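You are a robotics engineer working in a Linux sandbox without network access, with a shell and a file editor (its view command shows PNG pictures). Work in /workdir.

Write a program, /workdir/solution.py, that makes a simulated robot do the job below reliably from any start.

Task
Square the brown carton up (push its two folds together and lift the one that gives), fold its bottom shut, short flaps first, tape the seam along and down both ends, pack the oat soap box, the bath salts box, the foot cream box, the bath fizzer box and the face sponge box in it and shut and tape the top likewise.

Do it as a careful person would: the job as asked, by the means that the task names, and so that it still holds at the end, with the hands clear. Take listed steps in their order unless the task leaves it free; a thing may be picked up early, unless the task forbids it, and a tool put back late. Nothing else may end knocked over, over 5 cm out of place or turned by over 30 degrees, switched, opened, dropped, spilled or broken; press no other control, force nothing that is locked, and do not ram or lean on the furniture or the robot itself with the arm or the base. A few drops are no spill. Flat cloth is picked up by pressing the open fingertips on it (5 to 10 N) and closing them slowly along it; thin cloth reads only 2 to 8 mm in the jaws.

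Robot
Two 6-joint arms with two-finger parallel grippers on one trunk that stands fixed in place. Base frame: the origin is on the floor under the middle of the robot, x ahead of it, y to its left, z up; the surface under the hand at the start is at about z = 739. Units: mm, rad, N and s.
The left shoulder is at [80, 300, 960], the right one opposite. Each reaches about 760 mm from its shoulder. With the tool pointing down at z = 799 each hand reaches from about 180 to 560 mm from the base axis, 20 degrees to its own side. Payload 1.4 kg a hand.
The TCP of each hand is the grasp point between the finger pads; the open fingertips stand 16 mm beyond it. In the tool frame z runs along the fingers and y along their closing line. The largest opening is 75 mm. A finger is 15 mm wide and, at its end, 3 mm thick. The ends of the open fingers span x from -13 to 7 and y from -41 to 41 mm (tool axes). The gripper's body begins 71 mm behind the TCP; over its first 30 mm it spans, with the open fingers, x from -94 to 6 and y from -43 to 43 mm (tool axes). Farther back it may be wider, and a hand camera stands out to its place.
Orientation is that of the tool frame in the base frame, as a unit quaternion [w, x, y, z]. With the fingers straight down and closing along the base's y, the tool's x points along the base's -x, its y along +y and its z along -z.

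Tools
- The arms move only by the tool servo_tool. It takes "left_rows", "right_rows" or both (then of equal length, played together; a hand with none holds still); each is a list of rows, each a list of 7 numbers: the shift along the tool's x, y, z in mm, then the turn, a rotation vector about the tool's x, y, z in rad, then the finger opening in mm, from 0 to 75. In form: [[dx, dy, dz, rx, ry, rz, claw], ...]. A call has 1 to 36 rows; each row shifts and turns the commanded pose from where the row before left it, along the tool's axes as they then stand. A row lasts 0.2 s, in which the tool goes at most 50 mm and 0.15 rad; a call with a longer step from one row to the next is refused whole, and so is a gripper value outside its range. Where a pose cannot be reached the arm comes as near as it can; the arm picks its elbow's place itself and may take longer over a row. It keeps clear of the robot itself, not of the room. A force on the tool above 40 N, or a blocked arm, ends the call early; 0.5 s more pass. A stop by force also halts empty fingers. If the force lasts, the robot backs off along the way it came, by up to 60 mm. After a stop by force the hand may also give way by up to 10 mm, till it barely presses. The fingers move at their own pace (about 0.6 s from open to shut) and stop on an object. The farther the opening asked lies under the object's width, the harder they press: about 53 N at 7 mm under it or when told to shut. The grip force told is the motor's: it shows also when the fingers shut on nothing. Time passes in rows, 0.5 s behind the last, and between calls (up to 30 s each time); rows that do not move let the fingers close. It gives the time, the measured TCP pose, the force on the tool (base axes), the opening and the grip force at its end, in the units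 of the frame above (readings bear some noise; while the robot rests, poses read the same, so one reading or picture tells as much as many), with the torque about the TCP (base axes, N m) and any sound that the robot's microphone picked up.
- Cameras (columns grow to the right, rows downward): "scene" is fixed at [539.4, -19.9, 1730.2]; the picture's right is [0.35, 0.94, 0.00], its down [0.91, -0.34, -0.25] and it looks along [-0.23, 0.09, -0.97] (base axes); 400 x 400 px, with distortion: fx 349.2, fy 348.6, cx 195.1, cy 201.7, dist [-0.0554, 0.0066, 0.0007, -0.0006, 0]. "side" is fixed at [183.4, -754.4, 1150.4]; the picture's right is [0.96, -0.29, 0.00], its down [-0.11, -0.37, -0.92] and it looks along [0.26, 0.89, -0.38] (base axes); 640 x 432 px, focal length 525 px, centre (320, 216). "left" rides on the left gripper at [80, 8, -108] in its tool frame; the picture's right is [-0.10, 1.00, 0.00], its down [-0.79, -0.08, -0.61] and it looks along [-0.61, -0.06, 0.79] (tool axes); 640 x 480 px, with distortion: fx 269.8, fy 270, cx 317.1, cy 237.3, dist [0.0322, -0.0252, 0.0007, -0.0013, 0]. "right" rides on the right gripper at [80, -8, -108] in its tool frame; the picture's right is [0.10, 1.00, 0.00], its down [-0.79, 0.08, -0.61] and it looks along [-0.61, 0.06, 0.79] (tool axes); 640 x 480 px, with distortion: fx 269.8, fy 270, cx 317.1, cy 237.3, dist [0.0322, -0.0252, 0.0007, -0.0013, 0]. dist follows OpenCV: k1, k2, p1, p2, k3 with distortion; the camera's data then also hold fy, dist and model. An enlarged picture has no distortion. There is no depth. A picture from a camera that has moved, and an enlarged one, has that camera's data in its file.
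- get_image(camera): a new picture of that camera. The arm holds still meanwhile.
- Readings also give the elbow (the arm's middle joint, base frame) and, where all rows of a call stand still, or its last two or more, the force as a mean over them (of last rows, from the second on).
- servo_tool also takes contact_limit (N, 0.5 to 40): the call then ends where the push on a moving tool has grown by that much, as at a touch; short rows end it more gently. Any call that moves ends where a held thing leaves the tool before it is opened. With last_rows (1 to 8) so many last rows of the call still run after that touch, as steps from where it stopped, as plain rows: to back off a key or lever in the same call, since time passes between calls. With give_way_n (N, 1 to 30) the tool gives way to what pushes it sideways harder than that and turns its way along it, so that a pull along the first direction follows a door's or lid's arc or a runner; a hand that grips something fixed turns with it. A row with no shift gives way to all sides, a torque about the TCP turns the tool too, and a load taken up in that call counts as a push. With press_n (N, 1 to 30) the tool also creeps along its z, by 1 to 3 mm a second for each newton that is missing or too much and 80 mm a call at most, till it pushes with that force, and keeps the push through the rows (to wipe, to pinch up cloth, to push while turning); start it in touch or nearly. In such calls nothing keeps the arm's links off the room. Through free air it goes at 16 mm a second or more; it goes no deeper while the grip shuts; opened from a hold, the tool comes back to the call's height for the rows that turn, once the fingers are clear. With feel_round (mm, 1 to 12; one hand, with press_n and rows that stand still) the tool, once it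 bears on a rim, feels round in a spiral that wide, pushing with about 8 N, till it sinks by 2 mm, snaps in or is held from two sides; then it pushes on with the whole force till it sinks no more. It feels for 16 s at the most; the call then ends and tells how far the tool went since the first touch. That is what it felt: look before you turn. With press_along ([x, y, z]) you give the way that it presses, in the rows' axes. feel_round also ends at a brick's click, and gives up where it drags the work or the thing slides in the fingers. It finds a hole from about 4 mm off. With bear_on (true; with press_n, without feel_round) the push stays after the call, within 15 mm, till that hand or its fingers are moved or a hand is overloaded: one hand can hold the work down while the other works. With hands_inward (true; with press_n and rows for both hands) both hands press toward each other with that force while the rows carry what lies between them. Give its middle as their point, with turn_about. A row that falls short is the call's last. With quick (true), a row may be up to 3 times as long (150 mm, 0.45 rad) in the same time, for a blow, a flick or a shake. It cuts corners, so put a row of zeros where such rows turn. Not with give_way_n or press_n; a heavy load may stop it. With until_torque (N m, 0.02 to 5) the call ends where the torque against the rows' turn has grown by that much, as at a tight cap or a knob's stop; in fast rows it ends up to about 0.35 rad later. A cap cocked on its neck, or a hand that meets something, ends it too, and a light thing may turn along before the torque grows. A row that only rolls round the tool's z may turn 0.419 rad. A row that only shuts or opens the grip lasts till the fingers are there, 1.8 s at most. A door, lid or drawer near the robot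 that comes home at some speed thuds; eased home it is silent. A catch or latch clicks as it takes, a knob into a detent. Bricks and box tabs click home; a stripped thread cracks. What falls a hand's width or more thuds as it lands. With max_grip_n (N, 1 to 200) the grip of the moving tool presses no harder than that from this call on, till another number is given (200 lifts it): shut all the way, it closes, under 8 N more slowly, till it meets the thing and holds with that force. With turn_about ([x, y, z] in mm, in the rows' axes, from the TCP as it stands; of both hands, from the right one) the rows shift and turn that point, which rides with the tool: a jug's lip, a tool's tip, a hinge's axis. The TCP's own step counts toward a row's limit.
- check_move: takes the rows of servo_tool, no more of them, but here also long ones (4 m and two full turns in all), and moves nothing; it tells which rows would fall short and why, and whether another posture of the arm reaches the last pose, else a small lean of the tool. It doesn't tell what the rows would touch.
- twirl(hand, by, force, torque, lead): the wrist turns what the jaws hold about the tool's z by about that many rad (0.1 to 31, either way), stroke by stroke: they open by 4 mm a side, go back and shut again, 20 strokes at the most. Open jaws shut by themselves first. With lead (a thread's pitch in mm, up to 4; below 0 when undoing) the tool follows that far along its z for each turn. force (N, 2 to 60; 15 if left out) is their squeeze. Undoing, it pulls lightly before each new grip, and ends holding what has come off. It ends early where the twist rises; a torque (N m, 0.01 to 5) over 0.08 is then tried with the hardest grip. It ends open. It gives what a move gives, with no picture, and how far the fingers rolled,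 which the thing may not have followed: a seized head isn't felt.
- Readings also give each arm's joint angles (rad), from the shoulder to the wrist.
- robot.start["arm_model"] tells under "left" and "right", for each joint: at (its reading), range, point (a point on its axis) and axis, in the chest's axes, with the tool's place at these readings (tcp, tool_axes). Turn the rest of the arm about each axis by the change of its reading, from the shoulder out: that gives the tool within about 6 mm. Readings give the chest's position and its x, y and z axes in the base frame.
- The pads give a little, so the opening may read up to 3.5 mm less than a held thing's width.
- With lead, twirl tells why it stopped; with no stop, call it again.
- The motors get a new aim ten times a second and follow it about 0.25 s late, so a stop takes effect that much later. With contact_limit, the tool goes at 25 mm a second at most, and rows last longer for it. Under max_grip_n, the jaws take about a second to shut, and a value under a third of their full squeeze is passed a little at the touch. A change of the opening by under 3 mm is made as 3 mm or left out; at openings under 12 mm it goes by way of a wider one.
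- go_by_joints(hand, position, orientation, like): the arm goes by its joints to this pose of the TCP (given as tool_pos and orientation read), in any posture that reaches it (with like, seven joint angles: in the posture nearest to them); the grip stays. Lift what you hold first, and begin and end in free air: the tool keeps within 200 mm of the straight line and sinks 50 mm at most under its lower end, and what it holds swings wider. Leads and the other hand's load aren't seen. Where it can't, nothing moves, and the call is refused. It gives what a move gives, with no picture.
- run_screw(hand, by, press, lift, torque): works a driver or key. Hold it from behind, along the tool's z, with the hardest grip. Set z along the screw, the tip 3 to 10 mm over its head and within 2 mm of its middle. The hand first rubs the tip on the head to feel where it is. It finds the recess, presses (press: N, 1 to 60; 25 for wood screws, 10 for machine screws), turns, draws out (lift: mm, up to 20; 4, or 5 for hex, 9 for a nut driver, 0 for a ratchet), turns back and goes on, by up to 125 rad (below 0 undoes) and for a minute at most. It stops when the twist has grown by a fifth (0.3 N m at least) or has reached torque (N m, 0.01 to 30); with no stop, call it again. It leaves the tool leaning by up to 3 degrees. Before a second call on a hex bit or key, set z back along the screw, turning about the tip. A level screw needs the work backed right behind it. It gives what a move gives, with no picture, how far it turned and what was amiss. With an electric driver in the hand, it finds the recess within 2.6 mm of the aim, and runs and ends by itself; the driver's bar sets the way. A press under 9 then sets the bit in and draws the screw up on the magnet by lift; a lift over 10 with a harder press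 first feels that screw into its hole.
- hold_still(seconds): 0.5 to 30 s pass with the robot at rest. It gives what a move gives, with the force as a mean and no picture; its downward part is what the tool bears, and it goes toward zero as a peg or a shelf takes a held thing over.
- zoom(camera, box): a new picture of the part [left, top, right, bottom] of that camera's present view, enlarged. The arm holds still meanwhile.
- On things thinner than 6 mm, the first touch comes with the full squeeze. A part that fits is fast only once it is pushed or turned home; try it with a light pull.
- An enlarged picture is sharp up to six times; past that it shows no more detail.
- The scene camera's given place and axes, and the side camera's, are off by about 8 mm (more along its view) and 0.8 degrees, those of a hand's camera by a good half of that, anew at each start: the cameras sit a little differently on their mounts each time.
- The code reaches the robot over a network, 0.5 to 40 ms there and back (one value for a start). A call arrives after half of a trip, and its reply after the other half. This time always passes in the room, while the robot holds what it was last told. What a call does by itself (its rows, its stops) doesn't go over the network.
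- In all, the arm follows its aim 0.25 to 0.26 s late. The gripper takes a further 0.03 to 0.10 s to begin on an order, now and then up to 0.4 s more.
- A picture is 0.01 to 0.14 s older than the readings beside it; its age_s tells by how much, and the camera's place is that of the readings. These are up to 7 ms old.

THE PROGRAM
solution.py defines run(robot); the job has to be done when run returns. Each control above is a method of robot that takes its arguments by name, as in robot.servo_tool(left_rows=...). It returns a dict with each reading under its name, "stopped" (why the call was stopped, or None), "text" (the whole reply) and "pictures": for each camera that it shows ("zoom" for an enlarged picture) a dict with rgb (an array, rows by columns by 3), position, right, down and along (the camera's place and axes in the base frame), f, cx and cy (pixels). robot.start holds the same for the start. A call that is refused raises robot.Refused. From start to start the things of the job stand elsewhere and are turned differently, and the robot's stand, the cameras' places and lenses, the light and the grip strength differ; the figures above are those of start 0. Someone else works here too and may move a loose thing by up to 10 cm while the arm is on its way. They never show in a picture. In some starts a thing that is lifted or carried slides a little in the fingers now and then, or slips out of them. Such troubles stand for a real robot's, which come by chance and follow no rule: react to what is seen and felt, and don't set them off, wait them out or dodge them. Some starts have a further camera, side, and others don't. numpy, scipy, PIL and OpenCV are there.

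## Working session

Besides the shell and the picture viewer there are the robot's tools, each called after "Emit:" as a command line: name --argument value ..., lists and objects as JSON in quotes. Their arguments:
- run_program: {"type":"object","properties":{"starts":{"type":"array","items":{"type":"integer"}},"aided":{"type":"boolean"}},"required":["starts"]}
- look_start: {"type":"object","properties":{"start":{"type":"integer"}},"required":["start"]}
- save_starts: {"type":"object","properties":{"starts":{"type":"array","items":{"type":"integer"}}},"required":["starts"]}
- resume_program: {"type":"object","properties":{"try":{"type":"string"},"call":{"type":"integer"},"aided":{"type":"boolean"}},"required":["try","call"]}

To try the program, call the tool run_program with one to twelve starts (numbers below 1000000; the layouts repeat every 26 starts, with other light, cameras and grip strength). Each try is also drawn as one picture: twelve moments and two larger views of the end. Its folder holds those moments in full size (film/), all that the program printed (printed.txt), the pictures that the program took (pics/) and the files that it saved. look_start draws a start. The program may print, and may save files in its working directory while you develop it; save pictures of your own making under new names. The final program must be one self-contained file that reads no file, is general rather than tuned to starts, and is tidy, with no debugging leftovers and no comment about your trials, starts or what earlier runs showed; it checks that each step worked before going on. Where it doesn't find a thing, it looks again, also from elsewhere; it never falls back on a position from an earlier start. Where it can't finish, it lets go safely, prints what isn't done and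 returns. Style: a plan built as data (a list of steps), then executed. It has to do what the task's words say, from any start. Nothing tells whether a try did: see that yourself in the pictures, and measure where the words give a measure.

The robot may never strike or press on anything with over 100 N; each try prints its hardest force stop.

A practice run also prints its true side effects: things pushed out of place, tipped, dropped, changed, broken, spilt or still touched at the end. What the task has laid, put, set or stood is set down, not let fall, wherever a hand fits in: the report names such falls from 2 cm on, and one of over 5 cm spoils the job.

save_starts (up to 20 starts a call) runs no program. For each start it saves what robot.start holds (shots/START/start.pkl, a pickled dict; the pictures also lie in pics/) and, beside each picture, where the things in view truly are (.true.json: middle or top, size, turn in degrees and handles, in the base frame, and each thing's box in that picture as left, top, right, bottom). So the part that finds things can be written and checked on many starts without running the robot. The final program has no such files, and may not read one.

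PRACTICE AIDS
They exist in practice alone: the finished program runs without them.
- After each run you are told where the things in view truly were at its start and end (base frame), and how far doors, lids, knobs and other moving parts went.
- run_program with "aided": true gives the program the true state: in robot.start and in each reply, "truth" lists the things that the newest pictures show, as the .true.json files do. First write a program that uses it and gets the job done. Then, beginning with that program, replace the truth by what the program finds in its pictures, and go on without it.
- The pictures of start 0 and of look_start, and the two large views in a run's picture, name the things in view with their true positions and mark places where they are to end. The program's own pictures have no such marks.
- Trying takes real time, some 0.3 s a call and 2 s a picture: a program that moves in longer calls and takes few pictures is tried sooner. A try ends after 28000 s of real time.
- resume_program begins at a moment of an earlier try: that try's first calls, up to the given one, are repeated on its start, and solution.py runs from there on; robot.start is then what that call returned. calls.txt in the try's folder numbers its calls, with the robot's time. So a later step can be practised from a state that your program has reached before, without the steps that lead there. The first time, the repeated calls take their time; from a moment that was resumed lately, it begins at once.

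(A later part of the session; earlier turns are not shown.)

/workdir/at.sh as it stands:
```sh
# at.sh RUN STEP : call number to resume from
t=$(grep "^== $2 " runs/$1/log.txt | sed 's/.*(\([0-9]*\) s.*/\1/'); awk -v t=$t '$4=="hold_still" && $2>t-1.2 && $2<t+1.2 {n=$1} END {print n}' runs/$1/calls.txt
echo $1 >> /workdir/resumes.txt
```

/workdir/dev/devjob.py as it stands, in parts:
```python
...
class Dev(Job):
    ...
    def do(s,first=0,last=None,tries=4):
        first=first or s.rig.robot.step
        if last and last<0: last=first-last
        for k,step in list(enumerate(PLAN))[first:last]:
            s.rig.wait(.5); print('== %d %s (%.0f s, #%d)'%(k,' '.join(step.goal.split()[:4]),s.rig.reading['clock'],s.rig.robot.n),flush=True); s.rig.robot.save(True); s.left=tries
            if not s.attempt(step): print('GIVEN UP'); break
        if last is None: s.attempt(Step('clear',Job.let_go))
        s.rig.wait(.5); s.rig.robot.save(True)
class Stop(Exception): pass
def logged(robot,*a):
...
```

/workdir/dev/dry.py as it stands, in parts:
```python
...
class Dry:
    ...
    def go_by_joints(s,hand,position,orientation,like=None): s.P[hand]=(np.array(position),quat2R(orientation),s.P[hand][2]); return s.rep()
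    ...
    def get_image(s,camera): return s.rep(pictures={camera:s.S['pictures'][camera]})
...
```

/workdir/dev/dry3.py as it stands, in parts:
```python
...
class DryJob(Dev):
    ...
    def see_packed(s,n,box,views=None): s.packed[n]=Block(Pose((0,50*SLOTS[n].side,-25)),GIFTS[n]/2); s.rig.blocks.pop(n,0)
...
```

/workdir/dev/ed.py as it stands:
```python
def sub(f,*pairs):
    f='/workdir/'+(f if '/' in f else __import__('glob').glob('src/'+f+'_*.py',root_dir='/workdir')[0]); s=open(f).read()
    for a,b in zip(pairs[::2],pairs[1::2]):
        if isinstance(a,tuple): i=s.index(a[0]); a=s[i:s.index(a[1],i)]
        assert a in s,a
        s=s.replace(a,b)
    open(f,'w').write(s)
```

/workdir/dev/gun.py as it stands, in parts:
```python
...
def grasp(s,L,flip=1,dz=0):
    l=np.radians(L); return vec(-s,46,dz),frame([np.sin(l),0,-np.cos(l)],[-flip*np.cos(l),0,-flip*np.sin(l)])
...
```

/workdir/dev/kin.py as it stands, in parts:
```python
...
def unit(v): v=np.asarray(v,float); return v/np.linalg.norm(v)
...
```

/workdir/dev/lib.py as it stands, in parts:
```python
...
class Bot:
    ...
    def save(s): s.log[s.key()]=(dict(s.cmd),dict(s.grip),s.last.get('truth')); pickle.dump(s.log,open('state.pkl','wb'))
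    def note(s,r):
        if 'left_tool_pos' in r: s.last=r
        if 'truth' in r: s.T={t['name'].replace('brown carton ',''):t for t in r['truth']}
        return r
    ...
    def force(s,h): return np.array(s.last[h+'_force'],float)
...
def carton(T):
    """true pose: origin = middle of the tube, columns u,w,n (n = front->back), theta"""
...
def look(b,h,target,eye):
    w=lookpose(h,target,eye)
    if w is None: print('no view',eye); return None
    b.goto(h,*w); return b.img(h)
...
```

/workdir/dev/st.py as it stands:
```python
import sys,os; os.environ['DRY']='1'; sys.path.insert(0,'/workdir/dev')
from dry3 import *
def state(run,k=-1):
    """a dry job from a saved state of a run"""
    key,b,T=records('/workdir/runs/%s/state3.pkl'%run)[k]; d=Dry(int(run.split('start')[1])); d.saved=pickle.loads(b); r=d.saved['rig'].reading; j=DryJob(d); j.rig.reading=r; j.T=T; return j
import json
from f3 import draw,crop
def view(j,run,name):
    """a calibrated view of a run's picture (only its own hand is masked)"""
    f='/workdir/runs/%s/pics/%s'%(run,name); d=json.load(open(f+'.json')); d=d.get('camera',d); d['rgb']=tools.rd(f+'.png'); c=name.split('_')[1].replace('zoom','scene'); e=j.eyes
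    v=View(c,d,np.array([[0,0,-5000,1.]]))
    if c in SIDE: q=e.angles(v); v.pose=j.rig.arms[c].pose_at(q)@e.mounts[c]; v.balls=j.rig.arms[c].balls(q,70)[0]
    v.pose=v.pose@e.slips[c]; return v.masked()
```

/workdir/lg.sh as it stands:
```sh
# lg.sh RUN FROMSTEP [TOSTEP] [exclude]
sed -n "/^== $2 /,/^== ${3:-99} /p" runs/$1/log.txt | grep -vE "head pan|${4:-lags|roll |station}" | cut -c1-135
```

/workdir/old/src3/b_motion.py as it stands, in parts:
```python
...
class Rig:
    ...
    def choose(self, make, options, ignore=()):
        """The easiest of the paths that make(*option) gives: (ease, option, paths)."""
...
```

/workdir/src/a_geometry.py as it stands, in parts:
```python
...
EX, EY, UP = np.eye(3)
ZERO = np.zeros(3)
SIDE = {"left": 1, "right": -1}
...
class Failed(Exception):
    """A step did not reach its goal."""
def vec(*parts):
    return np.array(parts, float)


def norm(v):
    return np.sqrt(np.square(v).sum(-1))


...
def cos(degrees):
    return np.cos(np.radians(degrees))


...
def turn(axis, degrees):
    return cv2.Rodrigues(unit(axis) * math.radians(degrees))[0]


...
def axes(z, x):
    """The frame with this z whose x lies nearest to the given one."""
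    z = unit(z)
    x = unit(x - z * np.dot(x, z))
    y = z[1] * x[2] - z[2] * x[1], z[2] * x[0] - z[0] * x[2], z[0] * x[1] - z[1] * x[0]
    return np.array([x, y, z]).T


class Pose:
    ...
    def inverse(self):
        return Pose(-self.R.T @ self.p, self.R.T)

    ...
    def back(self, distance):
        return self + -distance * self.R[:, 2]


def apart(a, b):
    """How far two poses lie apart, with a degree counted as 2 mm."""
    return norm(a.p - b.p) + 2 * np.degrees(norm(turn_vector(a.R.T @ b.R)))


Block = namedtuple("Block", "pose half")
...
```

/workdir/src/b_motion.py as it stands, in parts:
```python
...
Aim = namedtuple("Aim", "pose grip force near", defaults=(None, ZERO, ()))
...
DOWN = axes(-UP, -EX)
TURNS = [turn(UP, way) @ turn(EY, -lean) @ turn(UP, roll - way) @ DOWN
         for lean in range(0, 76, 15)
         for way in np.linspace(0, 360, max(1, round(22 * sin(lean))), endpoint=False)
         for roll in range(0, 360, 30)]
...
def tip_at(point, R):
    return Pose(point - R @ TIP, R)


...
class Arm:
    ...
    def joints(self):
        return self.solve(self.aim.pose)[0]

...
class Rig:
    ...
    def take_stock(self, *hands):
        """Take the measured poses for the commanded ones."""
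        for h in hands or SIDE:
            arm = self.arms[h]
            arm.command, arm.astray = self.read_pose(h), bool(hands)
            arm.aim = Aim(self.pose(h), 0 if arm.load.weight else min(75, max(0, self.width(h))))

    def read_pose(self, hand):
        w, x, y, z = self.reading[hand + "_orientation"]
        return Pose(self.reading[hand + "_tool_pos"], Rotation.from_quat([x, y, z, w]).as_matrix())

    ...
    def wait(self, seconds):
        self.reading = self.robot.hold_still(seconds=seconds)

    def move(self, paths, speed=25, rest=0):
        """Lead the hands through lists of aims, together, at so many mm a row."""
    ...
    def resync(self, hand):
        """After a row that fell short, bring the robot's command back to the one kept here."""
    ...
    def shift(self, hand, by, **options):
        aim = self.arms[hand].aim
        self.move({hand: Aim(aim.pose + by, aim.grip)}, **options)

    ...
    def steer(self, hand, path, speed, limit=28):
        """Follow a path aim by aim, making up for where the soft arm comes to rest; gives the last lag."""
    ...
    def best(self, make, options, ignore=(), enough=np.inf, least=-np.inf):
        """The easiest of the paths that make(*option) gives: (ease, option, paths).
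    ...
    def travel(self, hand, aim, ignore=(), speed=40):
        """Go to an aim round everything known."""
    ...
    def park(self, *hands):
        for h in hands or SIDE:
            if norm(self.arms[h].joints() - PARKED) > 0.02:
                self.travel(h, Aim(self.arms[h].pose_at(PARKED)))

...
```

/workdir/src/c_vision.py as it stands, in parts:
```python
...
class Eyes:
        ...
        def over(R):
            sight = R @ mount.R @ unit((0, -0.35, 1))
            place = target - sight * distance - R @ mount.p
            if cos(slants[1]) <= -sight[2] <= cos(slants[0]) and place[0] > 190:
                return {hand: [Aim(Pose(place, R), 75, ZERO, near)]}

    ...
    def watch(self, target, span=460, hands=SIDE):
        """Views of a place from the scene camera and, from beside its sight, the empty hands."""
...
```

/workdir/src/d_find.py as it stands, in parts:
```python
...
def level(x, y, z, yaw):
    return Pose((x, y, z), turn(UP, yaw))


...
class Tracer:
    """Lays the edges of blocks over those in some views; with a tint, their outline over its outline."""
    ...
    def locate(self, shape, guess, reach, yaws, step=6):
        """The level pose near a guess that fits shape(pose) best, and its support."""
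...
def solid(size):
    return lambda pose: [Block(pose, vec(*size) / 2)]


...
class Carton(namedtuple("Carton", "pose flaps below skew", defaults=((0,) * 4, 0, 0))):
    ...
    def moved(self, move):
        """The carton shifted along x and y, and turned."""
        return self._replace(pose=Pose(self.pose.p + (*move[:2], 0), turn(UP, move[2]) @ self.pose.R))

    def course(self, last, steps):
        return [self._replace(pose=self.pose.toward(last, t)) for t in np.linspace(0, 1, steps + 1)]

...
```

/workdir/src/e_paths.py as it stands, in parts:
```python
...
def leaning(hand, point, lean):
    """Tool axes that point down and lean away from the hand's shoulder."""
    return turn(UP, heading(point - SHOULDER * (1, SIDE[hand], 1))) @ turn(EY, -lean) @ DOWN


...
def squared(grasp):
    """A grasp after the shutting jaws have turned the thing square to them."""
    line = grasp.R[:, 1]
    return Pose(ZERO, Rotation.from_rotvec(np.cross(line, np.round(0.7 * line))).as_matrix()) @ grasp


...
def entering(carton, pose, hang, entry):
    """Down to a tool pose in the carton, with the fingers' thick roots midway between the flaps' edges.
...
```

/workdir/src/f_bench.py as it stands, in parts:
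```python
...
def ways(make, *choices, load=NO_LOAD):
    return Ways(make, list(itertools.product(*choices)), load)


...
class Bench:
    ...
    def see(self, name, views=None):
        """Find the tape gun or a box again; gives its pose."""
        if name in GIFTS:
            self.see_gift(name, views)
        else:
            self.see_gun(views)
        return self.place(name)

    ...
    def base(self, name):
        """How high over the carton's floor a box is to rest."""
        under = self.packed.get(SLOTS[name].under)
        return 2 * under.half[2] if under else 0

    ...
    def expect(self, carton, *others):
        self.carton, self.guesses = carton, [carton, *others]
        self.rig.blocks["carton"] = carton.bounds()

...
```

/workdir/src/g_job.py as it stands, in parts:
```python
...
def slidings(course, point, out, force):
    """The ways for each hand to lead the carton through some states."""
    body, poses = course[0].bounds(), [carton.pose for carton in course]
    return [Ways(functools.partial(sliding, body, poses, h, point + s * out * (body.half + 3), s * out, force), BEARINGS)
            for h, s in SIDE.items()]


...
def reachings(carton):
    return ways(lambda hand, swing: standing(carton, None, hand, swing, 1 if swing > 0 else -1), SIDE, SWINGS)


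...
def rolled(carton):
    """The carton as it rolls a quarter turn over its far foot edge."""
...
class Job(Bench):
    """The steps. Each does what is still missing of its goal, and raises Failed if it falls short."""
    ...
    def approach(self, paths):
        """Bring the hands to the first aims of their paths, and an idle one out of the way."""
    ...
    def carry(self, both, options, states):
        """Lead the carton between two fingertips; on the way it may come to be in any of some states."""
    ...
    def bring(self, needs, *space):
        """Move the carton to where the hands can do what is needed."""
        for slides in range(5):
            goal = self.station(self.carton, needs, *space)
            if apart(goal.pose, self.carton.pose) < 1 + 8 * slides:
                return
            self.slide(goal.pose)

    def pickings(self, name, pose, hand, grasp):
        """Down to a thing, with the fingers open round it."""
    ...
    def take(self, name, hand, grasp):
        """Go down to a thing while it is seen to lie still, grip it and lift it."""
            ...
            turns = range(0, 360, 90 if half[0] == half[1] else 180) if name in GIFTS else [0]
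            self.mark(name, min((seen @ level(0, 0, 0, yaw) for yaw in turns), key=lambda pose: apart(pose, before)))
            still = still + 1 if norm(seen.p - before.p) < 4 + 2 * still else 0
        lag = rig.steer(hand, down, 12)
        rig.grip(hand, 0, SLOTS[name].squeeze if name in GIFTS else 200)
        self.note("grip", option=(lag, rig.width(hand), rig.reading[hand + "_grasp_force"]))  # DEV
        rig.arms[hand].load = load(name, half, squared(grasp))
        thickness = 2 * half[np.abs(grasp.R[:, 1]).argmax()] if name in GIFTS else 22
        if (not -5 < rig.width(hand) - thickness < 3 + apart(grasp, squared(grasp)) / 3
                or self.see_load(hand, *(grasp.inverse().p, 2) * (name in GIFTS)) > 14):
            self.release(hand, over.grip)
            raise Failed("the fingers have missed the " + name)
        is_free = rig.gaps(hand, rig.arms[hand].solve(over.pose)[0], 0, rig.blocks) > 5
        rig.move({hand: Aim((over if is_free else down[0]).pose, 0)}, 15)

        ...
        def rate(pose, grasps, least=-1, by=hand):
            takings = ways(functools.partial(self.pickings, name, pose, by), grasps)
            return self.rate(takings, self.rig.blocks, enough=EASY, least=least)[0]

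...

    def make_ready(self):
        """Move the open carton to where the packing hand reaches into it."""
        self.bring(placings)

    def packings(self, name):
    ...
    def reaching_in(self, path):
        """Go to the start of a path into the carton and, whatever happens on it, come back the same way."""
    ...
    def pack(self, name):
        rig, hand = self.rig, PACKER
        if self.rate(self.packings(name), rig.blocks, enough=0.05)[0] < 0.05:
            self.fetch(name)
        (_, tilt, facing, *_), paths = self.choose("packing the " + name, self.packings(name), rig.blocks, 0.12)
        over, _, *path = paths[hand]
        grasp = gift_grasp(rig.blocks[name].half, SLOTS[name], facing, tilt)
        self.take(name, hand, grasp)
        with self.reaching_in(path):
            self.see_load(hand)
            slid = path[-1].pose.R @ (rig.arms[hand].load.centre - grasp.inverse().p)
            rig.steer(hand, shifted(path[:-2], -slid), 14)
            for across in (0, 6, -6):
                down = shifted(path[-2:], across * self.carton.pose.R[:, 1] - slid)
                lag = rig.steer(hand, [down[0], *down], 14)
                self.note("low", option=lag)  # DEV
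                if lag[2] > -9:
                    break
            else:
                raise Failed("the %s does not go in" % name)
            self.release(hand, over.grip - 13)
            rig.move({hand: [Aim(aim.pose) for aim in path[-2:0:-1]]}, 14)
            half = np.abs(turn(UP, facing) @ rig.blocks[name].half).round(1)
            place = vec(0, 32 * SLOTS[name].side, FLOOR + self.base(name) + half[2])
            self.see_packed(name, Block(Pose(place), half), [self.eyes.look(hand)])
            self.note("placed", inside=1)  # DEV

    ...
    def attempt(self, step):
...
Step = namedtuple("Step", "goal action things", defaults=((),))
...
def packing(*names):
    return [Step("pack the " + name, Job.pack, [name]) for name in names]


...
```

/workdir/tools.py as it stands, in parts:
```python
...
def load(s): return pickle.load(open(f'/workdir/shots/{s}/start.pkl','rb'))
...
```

```bash
cd /workdir && cat > /tmp/e.py <<'E'
import sys; sys.path.insert(0,'/workdir/dev')
from ed import sub
sub('b',
'''    def take_stock(self, *hands):
        """Take the measured poses for the commanded ones."""
        for h in hands or SIDE:
            arm = self.arms[h]
            arm.command, arm.astray = self.read_pose(h), bool(hands)
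''','''    def take_stock(self, *hands):
        """Take the measured poses for the commanded ones, till those can be set anew."""
        for h in hands or SIDE:
            arm = self.arms[h]
            arm.command, arm.astray = self.read_pose(h), True
''',
('    def resync(self, hand):','    def shift(self'),'''    def resync(self, hand):
        """A stop or a row that falls short changes the robot's command; bring that back to the one kept here."""
        arm = self.arms[hand]
        off = norm(arm.aim.pose.p - self.pose(hand).p)
        if arm.astray or off > 9:
            x, y, z, w = Rotation.from_matrix(arm.command.R).as_quat().tolist()
            try:
                self.reading = self.robot.go_by_joints(hand=hand, position=arm.command.p.tolist(),
                                                       orientation=[w, x, y, z])
                self.syncs = getattr(self, "syncs", []) + [(hand[0], arm.astray, round(off), round(norm(arm.aim.pose.p - self.pose(hand).p)))]  # DEV
                arm.astray = False
            except self.robot.Refused as why:
                print("  >> refused", hand, arm.astray, round(off), str(why)[:80])  # DEV
                if arm.astray or off > 22:
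                    self.take_stock(hand)

''')
sub('c',
('        def over(R):','    def watch('),'''        def over(R, least, most):
            sight = R @ mount.R @ unit((0, -0.35, 1))
            place = target - sight * distance - R @ mount.p
            if cos(most) <= -sight[2] <= cos(least) and place[0] > 190:
                return {hand: [Aim(Pose(place, R), 75, ZERO, near)]}

        for limits in (slants, (0, 65)):
            if paths := self.rig.best(over, [(R, *limits) for R in TURNS], least=0.05)[2]:
                return self.rig.travel(hand, paths[hand][0])
        self.rig.park(hand)

''',
'at a slant from the vertical within a range."""','if possible at a slant from the vertical within a range."""')
sub('d',
'''        pose, support = Tracer(views, name, screens).locate(solid(size), guess, 60, range(0, 180, 10))
''','''        tracer = Tracer(views, name, screens)
        pose, support = tracer.locate(solid(size), guess, 60, range(0, 180, 10))
        support *= min(1, 3 * len(tracer.support(solid(size)(pose))) / len(rim(*size / 2)))
''')
sub('e',
'''    The fingers are tilted toward that face, and rolled from where their flat side would meet it.
    """
    def aim(at, gap, lift, push):
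        normal, R = at.R @ out, leaning(hand, at @ point, lean)
''','''    The fingers are tilted toward that face, and rolled from where their flat side would meet it.
    Where the body tips over, they go half of its turn along, so that their friction does not hold it back.
    """
    def aim(at, gap, lift, push):
        tipped = np.degrees(np.arccos(min(1, at.R[2] @ course[0].R[2])))
        normal, R = at.R @ out, leaning(hand, at @ point, lean - min(0.8 * tipped, 45))
''',
'''    return [aim(-1, other + (12, 0, 70)), aim(-1, other - down + vec(16, 0, 4) * (not carton.is_flat), down),
''','''    landing = 18 * ahead * EY if carton.is_flat else vec(16, 0, 4)
    return [aim(-1, other + (12, 0, 70)), aim(-1, other - down + landing, down),
''',
'''def spreading(carton, across, yaw, entry):
    """The shut fingers go down between the two outer boxes."""
    return entering(carton, tip_at(vec(0, across, FLOOR + 23), turn(UP, yaw) @ DOWN), 20, entry)''',
'''def spreading(carton, across, tilt, yaw, entry):
    """The shut fingers go down between the outer boxes."""
    low = level(0, across, FLOOR + 23, yaw) @ tip_at(-tilt * EX, turn(EY, tilt) @ axes(-UP, EX))
    return entering(carton, low, 20, entry)''')
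sub('g',
'''    return [ways(functools.partial(outline, h), (0, -20, 20), (42, 36, 30), (0.2, 0, 0.4, 0.6)) for h in SIDE]
''','''    return [ways(functools.partial(outline, h), (0, -along, along), (42, 36, 30), (0.2, 0, 0.4, 0.6))
            for h, along in (("left", 16), ("right", 10))]
''',
'''        lags = {h: rig.lag(h, path[1]) for h, path in paths.items()}
''','''        lags = {h: rig.lag(h, path[2]) for h, path in paths.items()}
''',
'''def placings(carton):
    return [ways(functools.partial(placing, carton, GIFTS[name] / 2, slot, 35 * bool(slot.under)),
                 (12, 5, 0), (0, -8), (0, 180), (20, 0)) for name, slot in SLOTS.items()]
''','''def spreadings(carton, across=0):
    return ways(functools.partial(spreading, carton, across), (0, -10, 10, -18), (0, 180), (20, 0))


def placings(carton):
    return [ways(functools.partial(placing, carton, GIFTS[name] / 2, slot, 35 * bool(slot.under)),
                 (12, 5, 0), (0, -8), (0, 180), (20, 0)) for name, slot in SLOTS.items()] + [spreadings(carton)]
''',
('    def pickings(self','    def take(self'),'''    def pickings(self, name, pose, hand, grasp):
        """Down to a thing, with the fingers open round it, and canted a little where the arm is too short."""
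        blocks, tool = self.rig.blocks, pose @ grasp
        wide = min(75, 20 + 2 * np.abs(grasp.R[:, 1]) @ blocks[name].half) if name in GIFTS else 60
        way = UP - 0.5 * tool.R[:, 2] * (1, 1, 0)
        short = 0.05 - joints(hand, self.rig.arms[hand].base.inverse() @ (tool + 70 * way))[1]
        if short > 0:
            tool = tool @ Pose(ZERO, turn(EX, min(13, 34 * short) * round(tool.R[:, 1] @ leaning(hand, tool.p, 0)[:, 0])))
        near = [Block(block.pose + -6 * UP * other.endswith("tray"), block.half)
                for other, block in blocks.items() if other not in (name, "handle")]
        return {hand: [Aim(tool + up * way, round(wide), ZERO, near) for up in (70, 32, 0)]}

''',
'''        self.approach({hand: [Aim(pose @ arm.load.grasp + 60 * UP, 0)]})
''','''        self.approach({hand: [Aim(self.pickings(name, pose, hand, arm.load.grasp)[hand][0].pose, 0)]})
''',
'''        rig.move({hand: over})
        self.see(name, [self.eyes.look(hand)])
''','''        rig.move({hand: over})
        self.see(name, [self.eyes.look(hand), self.eyes.look("scene", pose.p)])
''',
('    def spread(self):','    # ------------------------------------------------------------ carrying'),'''    def gap(self):
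        """Where the free strip along the middle of the carton's floor begins and ends."""
        faces = {SLOTS[name].side: pose.p[1] - SLOTS[name].side * np.abs(pose.R[1]) @ half * 1
                 for name, (pose, half) in self.packed.items()}
        return faces[-1], faces.get(1, 22)

    def spread(self):
        """Open the fingers in the middle of the carton, which slides the boxes to the walls."""
        rig, hand, across = self.rig, PACKER, np.mean(self.gap())
        if self.rate(spreadings(self.carton, across), enough=0)[0] < -0.05:
            self.make_ready()
        _, paths = self.choose("the gap in the carton", spreadings(self.carton, across), enough=0.15)
        path, middle = paths[hand], self.carton.pose.R @ (0, -1 - across, 0)
        with self.reaching_in(path):
            lag = rig.steer(hand, path[1:], 14)
            self.note("low", option=lag)  # DEV
            rig.move({hand: [Aim(path[-1].pose + t * middle, 39 * t) for t in (0.35, 0.55, 0.75, 0.88, 1)]}, rest=3)
            rig.move({hand: [Aim(aim.pose + middle, 20) for aim in path[:0:-1]]}, 14)
            views = [self.eyes.look(hand)]
            for name, (pose, half) in self.packed.items():
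                self.see_packed(name, Block(Pose((pose.p[0], 44 * SLOTS[name].side, pose.p[2])), half), views)
            self.note("spread", inside=1, option=self.gap())  # DEV
        if np.ptp(self.gap()) < 40.5:
            raise Failed("the gap between the boxes is too narrow")

'''.replace(' * np.abs(pose.R[1]) @ half * 1',' * half[np.abs(pose.R[1]).argmax()]'),
'''        *packing("bath salts box", "oat soap box"),
        Step("make room between them", Job.spread),
''','''        *packing("bath salts box"),
        Step("slide it to the wall", Job.spread),
        *packing("oat soap box"),
        Step("slide it to the other wall", Job.spread),
''')
E
python3 /tmp/e.py && sed -i 's/except self.robot.Refused as why:/except self.robot.Refused:/; s/, str(why)\[:80\])  # DEV/, str(sys.exc_info()[1])[:80])  # DEV/' src/b_motion.py && sed -i '1a import sys  # DEV' src/b_motion.py && grep -n "^DOWN\|^GIFTS" -A1 src/*.py | head; python3 - <<'E'
import sys; sys.path.insert(0,'/workdir/src')
from g_job import *
print(leaning('right',vec(600,-300,700),0).round(2))
E
```

```text
src/b_motion.py:13:DOWN = axes(-UP, -EX)
src/b_motion.py-14-TURNS = [turn(UP, way) @ turn(EY, -lean) @ turn(UP, roll - way) @ DOWN
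--
src/d_find.py:5:GIFTS = {"oat soap box": vec(82, 52, 32), "bath salts box": vec(90, 50, 38), "foot cream box": vec(115, 36, 32),
src/d_find.py-6-         "bath fizzer box": vec(50, 50, 40), "face sponge box": vec(55, 45, 30)}
[[-1.  0.  0.]
 [ 0.  1.  0.]
 [ 0.  0. -1.]]
```

```bash
cd /workdir && cat > /tmp/e.py <<'E'
import sys; sys.path.insert(0,'/workdir/dev')
from ed import sub
sub('g',
'< 40.5:','< 42:',
'''        rig, hand, across = self.rig, PACKER, np.mean(self.gap())
        if self.rate(spreadings(self.carton, across), enough=0)[0] < -0.05:
            self.make_ready()
''','''        rig, hand, across = self.rig, PACKER, np.mean(self.gap())
        self.make_ready(-0.05)
''',
'''    def make_ready(self):
        """Move the open carton to where the packing hand reaches into it."""
        self.bring(placings)
''','''    def make_ready(self, least=0.15):
        """Move the open carton to where the packing hand reaches into it."""
        if any(self.rate(way, enough=least)[0] < least for way in placings(self.carton)):
            self.bring(placings)
''',
'''        rig, hand = self.rig, PACKER
        if self.rate(self.packings(name)''','''        rig, hand = self.rig, PACKER
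        self.make_ready(-0.05)
        if self.rate(self.packings(name)''',
'3 + apart(grasp, squared(grasp)) / 3','3 + apart(down[-1].pose, before @ squared(grasp)) / 3')
sub('dev/devjob.py',"        if last is None: s.attempt(Step('clear',Job.let_go))\n","        if last is None: s.attempt(Step('clear',Job.let_go))\n        Y=getattr(s.rig,'syncs',[]); print('  syncs',len(Y),*['%s%s%d>%d'%(h,'*'*a,x,y) for h,a,x,y in Y if abs(x-y)>4])\n")
E
python3 /tmp/e.py; grep -n "def apart" -A3 src/a_geometry.py; cat dev/dstep.py; (python3 dev/dstep.py 6 7 108_start95 | cut -c1-150 | grep -v "roll\|load" | head -20) & (python3 dev/dstep.py 7 8 108_start87 108_start83 108_start84 108_start97| cut -c1-150 | grep -v lags > /tmp/b.txt); wait; cat /tmp/b.txt
```

```text
93:def apart(a, b):
94-    """How far two poses lie apart, with a degree counted as 2 mm."""
95-    return norm(a.p - b.p) + 2 * np.degrees(norm(turn_vector(a.R.T @ b.R)))
96-
"""dstep.py FIRST LAST run run ...: dry run of some steps from saved states"""
import sys; sys.path.insert(0,'/workdir/dev')
from st import *
for r in sys.argv[3:]:
    print('#####',r); j=state(r,int(sys.argv[1])); j.t0=time.time()
    try: j.do(int(sys.argv[1]),int(sys.argv[2]),tries=1)
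    except Stop: pass
##### 108_start95
== 6 tape the bottom seam (0 s, #1)
  station -0.21 (541 55.9 155 0) cpu4
  steadying the carton 0.30 ([-0.5  0.5 -0.7] 98) cpu4
  relay -0.05 (0.0918 776,-65/65 [ 0.8  0.  -0.6]) cpu17
  grip  ([ 0.  0. -0.] 22 0.1) cpu17
  ! ('right', 667, 533, 226, 127) margin -0.00 []
  ! ('right', 667, 533, 236) margin 0.01 []
  ! ('right', 667, 533, 237) margin 0.01 []
  grip  ([-0.  0. -0.] 22 0.1) cpu18
  ! ('right', 667, 533, 246) margin -0.00 []
  holding the flaps -0.09 (35) cpu18
  ! ('right', 667, 537) margin -0.01 []
  ! ('right', 667, 538, 520, 511) margin -0.02 []
  ! ('right', 667, 539) margin -0.22 []
  ! ('right', 667, 540, 520, 511) margin -0.02 []
  cut  () cpu19
  ! ('right', 667, 553, 256, 127) margin -0.00 []
  ! ('right', 667, 553, 259) margin 0.01 []
  ! ('right', 667, 553, 263) margin 0.01 []
Still running in the background as job /tmp/bash_jobs.1000/78474cd4753a (pid 4505).
```

```bash
cd /workdir && ps aux | grep dstep | head -3; cat /tmp/b.txt; sh lg.sh 108_start95 3 7 "lags|tips|^#|creasing" | head -30; grep -A12 "^== 5" /tmp/dry_121.txt | cut -c1-120 | grep -v lags
```

```text
agent     4540  0.0  0.0   4320  2688 ?        S    21:45   0:00 grep dstep
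== 3 stand it with its (261 s, #122)
  station -0.06 (515 154 66.8 154) 
  standing the carton up 0.10 (right -72 -1) 
   saw carton 515,153 az66 sk-0.5 f0,5,1,0 q60,25 | err 0,1,2 a-0.1 sk-0.6 f1,1,0,0
== 4 fold the short bottom (318 s, #139)
  station 0.04 (515 153 66.5 0) 
   saw carton 516,152 az66 sk-0.1 f23,5,1,-1 q58 | err -2,1,2 a-0.3 sk0.3 f23,1,0,0
   saw carton 517,152 az67 sk0.9 f24,4,21,-1 q58 | err -2,2,2 a0.1 sk1.2 f23,1,23,0
  station 0.05 (517 152 67.4 0) 
  the short flaps 0.08 ((15 30) (40 -15)) 
   saw carton 518,151 az68 sk1.8 f88,2,83,0 q64 | err 0,2,2 a0.7 sk1.5 f87,1,85,0
== 5 fold the long bottom (467 s, #181)
  station -0.29 (548 51.1 152 272) 
  slide 0.01 (533,101/110 [117.   0. -22.] ((65 31 -33) (45 36 180))) 
   saw carton 533,99 az109 sk-0.1 f87,1,85,0 q60 | err 0,1,2 a0.5 sk-0.3 f87,1,85,0
  station -0.27 (548 49 154 140) 
  slide 0.05 (540,74/131 [117.  35. -22.] ((25 36 0) (65 25 230))) 
   saw carton 543,73 az130 sk1.8 f86,1,86,0 q63 | err 0,0,2 a0.1 sk1.1 f87,1,85,0
  station -0.29 (542 68.4 159 60.8) 
  slide 0.11 (542,70/139 [117.  35. -22.] ((25 36 0) (65 25 -50))) 
   saw carton 543,69 az139 sk3.0 f84,2,88,-1 q63 | err -2,-1,2 a1.0 sk1.7 f87,1,85,0
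  station -0.21 (543 68.8 156 32) 
  slide 0.21 (542,68/155 [ 60. -82. -22.] ((65 25 -50) (25 36 180))) 
   saw carton 539,65 az155 sk3.6 f84,0,88,-1 q62 | err -2,0,2 a0.3 sk2.6 f87,1,85,0
  station -0.17 (539 64.9 156 0) 
   saw carton 540,63 az155 sk2.3 f85,23,87,-1 q63 | err -1,0,2 a-0.0 sk1.7 f87,22,85,0
  a long flap 0.40 (0 left ([-0.1  0.9 -0.5] 65.1 -1.1)) 
   saw carton 539,62 az156 sk2.9 f87,48,88,0 q64 | err -1,1,2 a0.4 sk2.3 f88,47,85,0
   saw carton 542,60 az156 sk1.6 f86,47,88,22 q64 | err -2,0,2 a-0.0 sk0.8 f87,46,86,22
  a long flap 0.19 (80 left ([ 0.5 -0.7 -0.5] 56.8 1.46)) 
== 5 fold the long bottom (231 s, #109)
  station -0.09 (519 40.1 154 282) cpu31
  slide 0.04 (504,95/128 [117.   0. -22.] ((45 36 0) (65 36 180))) cpu37
  station -0.05 (514 49.8 154 108) cpu42
  slide 0.21 (506,74/134 [117.  35. -22.] ((25 36 0) (65 25 230))) cpu44
  station -0.07 (520 38.3 155 82.7) cpu50
  slide 0.24 (519,38/154 [  0. -82. -22.] ((65 25 -50) (25 36 180))) cpu50
  station 0.05 (519 47.3 154 0) cpu54
  creasing a flap 0.25 (left -60 -1 22) cpu54
  a long flap 0.36 (0 left ([ 0.5  0.7 -0.5] 61 -0.996)) cpu55
```

```bash
cd /workdir && pkill -f dstep.py; sleep 1; cat /tmp/b.txt | head -50
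```

```text
##### 108_start87
== 7 turn the carton over (0 s, #1)
  station -0.17 (340 -271 101 234) cpu55
  slide 0.24 (340,-270/101 [117. -35.  10.] ((25 36 0) (65 25 -50))) cpu56
  station -0.03 (340 -271 101 0) cpu85
  turning the carton over 0.08 (65 31 -33) cpu86
  turning the carton over 0.02 (65 25 -50) cpu86
  station -0.11 (376 -90.9 65.2 288) cpu139
  standing the carton up 0.17 (right -36 -1) cpu139
  syncs 0
##### 108_start83
== 7 turn the carton over (0 s, #1)
  station -0.16 (388 3.56 88.8 237) cpu65
  slide 0.22 (440,-11/120 [60. 82. 10.] ((65 25 -50) (5 36 180))) cpu67
  station -0.12 (396 8.56 88.8 113) cpu119
  slide 0.30 (395,8/88 [117.   0.  10.] ((25 36 0) (45 36 180))) cpu119
  station -0.01 (396 8.56 88.8 0) cpu146
  turning the carton over -0.00 (65 31 33) cpu146
  turning the carton over 0.04 (65 31 147) cpu146
  station 0.11 (436 54.1 88.8 172) cpu168
  standing the carton up 0.31 (left 60 1) cpu168
  syncs 0
##### 108_start84
== 7 turn the carton over (0 s, #1)
  station -0.07 (337 -236 104 203) cpu45
  slide 0.30 (395,-196/125 [ 0. 82. 10.] ((65 25 -50) (5 36 180))) cpu47
  station -0.04 (336 -237 106 112) cpu87
  slide 0.30 (335,-236/105 [117.   0.  10.] ((25 36 0) (65 31 -33))) cpu87
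  station 0.07 (336 -237 106 0) cpu99
  turning the carton over 0.15 (45 36 0) cpu100
  turning the carton over 0.14 (65 25 -50) cpu100
  station -0.11 (383 -101 65.7 250) cpu144
  standing the carton up 0.14 (right -36 -1) cpu144
  syncs 0
##### 108_start97
== 7 turn the carton over (0 s, #1)
  station -0.15 (402 15 92.8 236) cpu90
  slide 0.30 (447,4/128 [ 0. 82. 10.] ((65 25 -50) (25 36 180))) cpu91
```

```bash
cd /workdir && cat > /tmp/e.py <<'E'
import sys; sys.path.insert(0,'/workdir/dev')
from ed import sub
sub('e','''    Where the body tips over, they go half of its turn along, so that their friction does not hold it back.
''','','''        tipped = np.degrees(np.arccos(min(1, at.R[2] @ course[0].R[2])))
''','','lean - min(0.8 * tipped, 45)','lean')
sub('g','''            both, further = rollings(first), rolled(last)[-1]
            self.carry(both, [self.choose("turning the carton over", way)[0] for way in both], [last, further])
            self.expect(last, first, further)
''','''            both, others = rollings(first), [first.moved((last.pose.p - first.pose.p) * (1, 1, 0)), rolled(last)[-1]]
            self.carry(both, [self.choose("turning the carton over", way)[0] for way in both], [last, *others])
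            self.expect(last, first, *others)
''')
E
python3 /tmp/e.py; cat > dev/xroll.py <<'E'
from devjob import *
import g_job, dbg
def go(robot,y,z,F):
    def rollings(carton):
        R, course = carton.pose.R, rolled(carton)
        return slidings(course, np.cross(UP, R[:, 0]) @ R * (0, y, 36) - z * UP @ R, EX, F)
    with open('log.txt','w') as f, contextlib.redirect_stdout(f):
        j=Dev(robot); rig=j.rig; j.left=1
        j.bring(lambda carton: [*g_job.rollings(carton), reachings(rolled(carton)[-1])], lambda carton: rolled(carton)[::6])
        rig.wait(.5); print('== 7 x (%.0f s, #%d)'%(rig.reading['clock'],rig.robot.n),flush=True); rig.robot.save(True)
    both=rollings(j.carton); opts=[j.choose('t',w)[0] for w in both]; move=rig.move; O=[]
    def m(p,*a,**k):
        move(p,*a,**k)
        if len(p)==2:
            F=[norm(rig.force(h)) for h in SIDE]; rig.robot.get_image(camera='scene')
            try: c,R,th,_=dbg._carton(rig.robot.T); O.append('%d(%d,%d)'%(90+np.degrees(np.arcsin(np.clip(R[2,1],-1,1))),*F))
            except Exception: O.append('?')
    rig.move=m; j.carry(both,opts,[]); print(*O)
E
cat > solution.py <<'E'
import sys; sys.path.insert(0,'/workdir/dev')
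from xroll import *
def run(robot): go(robot,48,14,8)
E
sh at.sh 108_start87 7;  sh at.sh 108_start83 7
```

```text
385
414
```

```bash
cd /workdir && ls; cat solution.py | head -30; cat dev/xroll.py; cat go.sh at.sh lg.sh; cat resumes.txt | tail -5; ls runs | tail -20
```

```text
__pycache__
at.sh
build.py
cal
dev
dry.sh
drysum.py
dsum.sh
go.sh
last.sh
lg.sh
old
peek.py
pics
resumes.txt
runs
shots
solution.py
src
start0
tools.py
v
import sys; sys.path.insert(0,'/workdir/dev')
from xroll import *
def run(robot): go(robot,48,14,8)
from devjob import *
import g_job, dbg
def go(robot,y,z,F):
    def rollings(carton):
        R, course = carton.pose.R, rolled(carton)
        return slidings(course, np.cross(UP, R[:, 0]) @ R * (0, y, 36) - z * UP @ R, EX, F)
    with open('log.txt','w') as f, contextlib.redirect_stdout(f):
        j=Dev(robot); rig=j.rig; j.left=1
        j.bring(lambda carton: [*g_job.rollings(carton), reachings(rolled(carton)[-1])], lambda carton: rolled(carton)[::6])
        rig.wait(.5); print('== 7 x (%.0f s, #%d)'%(rig.reading['clock'],rig.robot.n),flush=True); rig.robot.save(True)
    both=rollings(j.carton); opts=[j.choose('t',w)[0] for w in both]; move=rig.move; O=[]
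    def m(p,*a,**k):
        move(p,*a,**k)
        if len(p)==2:
            F=[norm(rig.force(h)) for h in SIDE]; rig.robot.get_image(camera='scene')
            try: c,R,th,_=dbg._carton(rig.robot.T); O.append('%d(%d,%d)'%(90+np.degrees(np.arcsin(np.clip(R[2,1],-1,1))),*F))
            except Exception: O.append('?')
    rig.move=m; j.carry(both,opts,[]); print(*O)
cat > /workdir/solution.py <<F
import sys; sys.path.insert(0,'/workdir/dev')
from devjob import *
def run(robot): logged(robot,$1)
F
# at.sh RUN STEP : call number to resume from
t=$(grep "^== $2 " runs/$1/log.txt | sed 's/.*(\([0-9]*\) s.*/\1/'); awk -v t=$t '$4=="hold_still" && $2>t-1.2 && $2<t+1.2 {n=$1} END {print n}' runs/$1/calls.txt
echo $1 >> /workdir/resumes.txt
# lg.sh RUN FROMSTEP [TOSTEP] [exclude]
sed -n "/^== $2 /,/^== ${3:-99} /p" runs/$1/log.txt | grep -vE "head pan|${4:-lags|roll |station}" | cut -c1-135
104_start52
108_start87
108_start83
104_start68
104_start69
104_start71
104_start75
104_start76
105_start54
106_start52
107_start52
108_start101
108_start78
108_start79
108_start80
108_start82
108_start83
108_start84
108_start87
108_start88
108_start92
108_start95
108_start97
```

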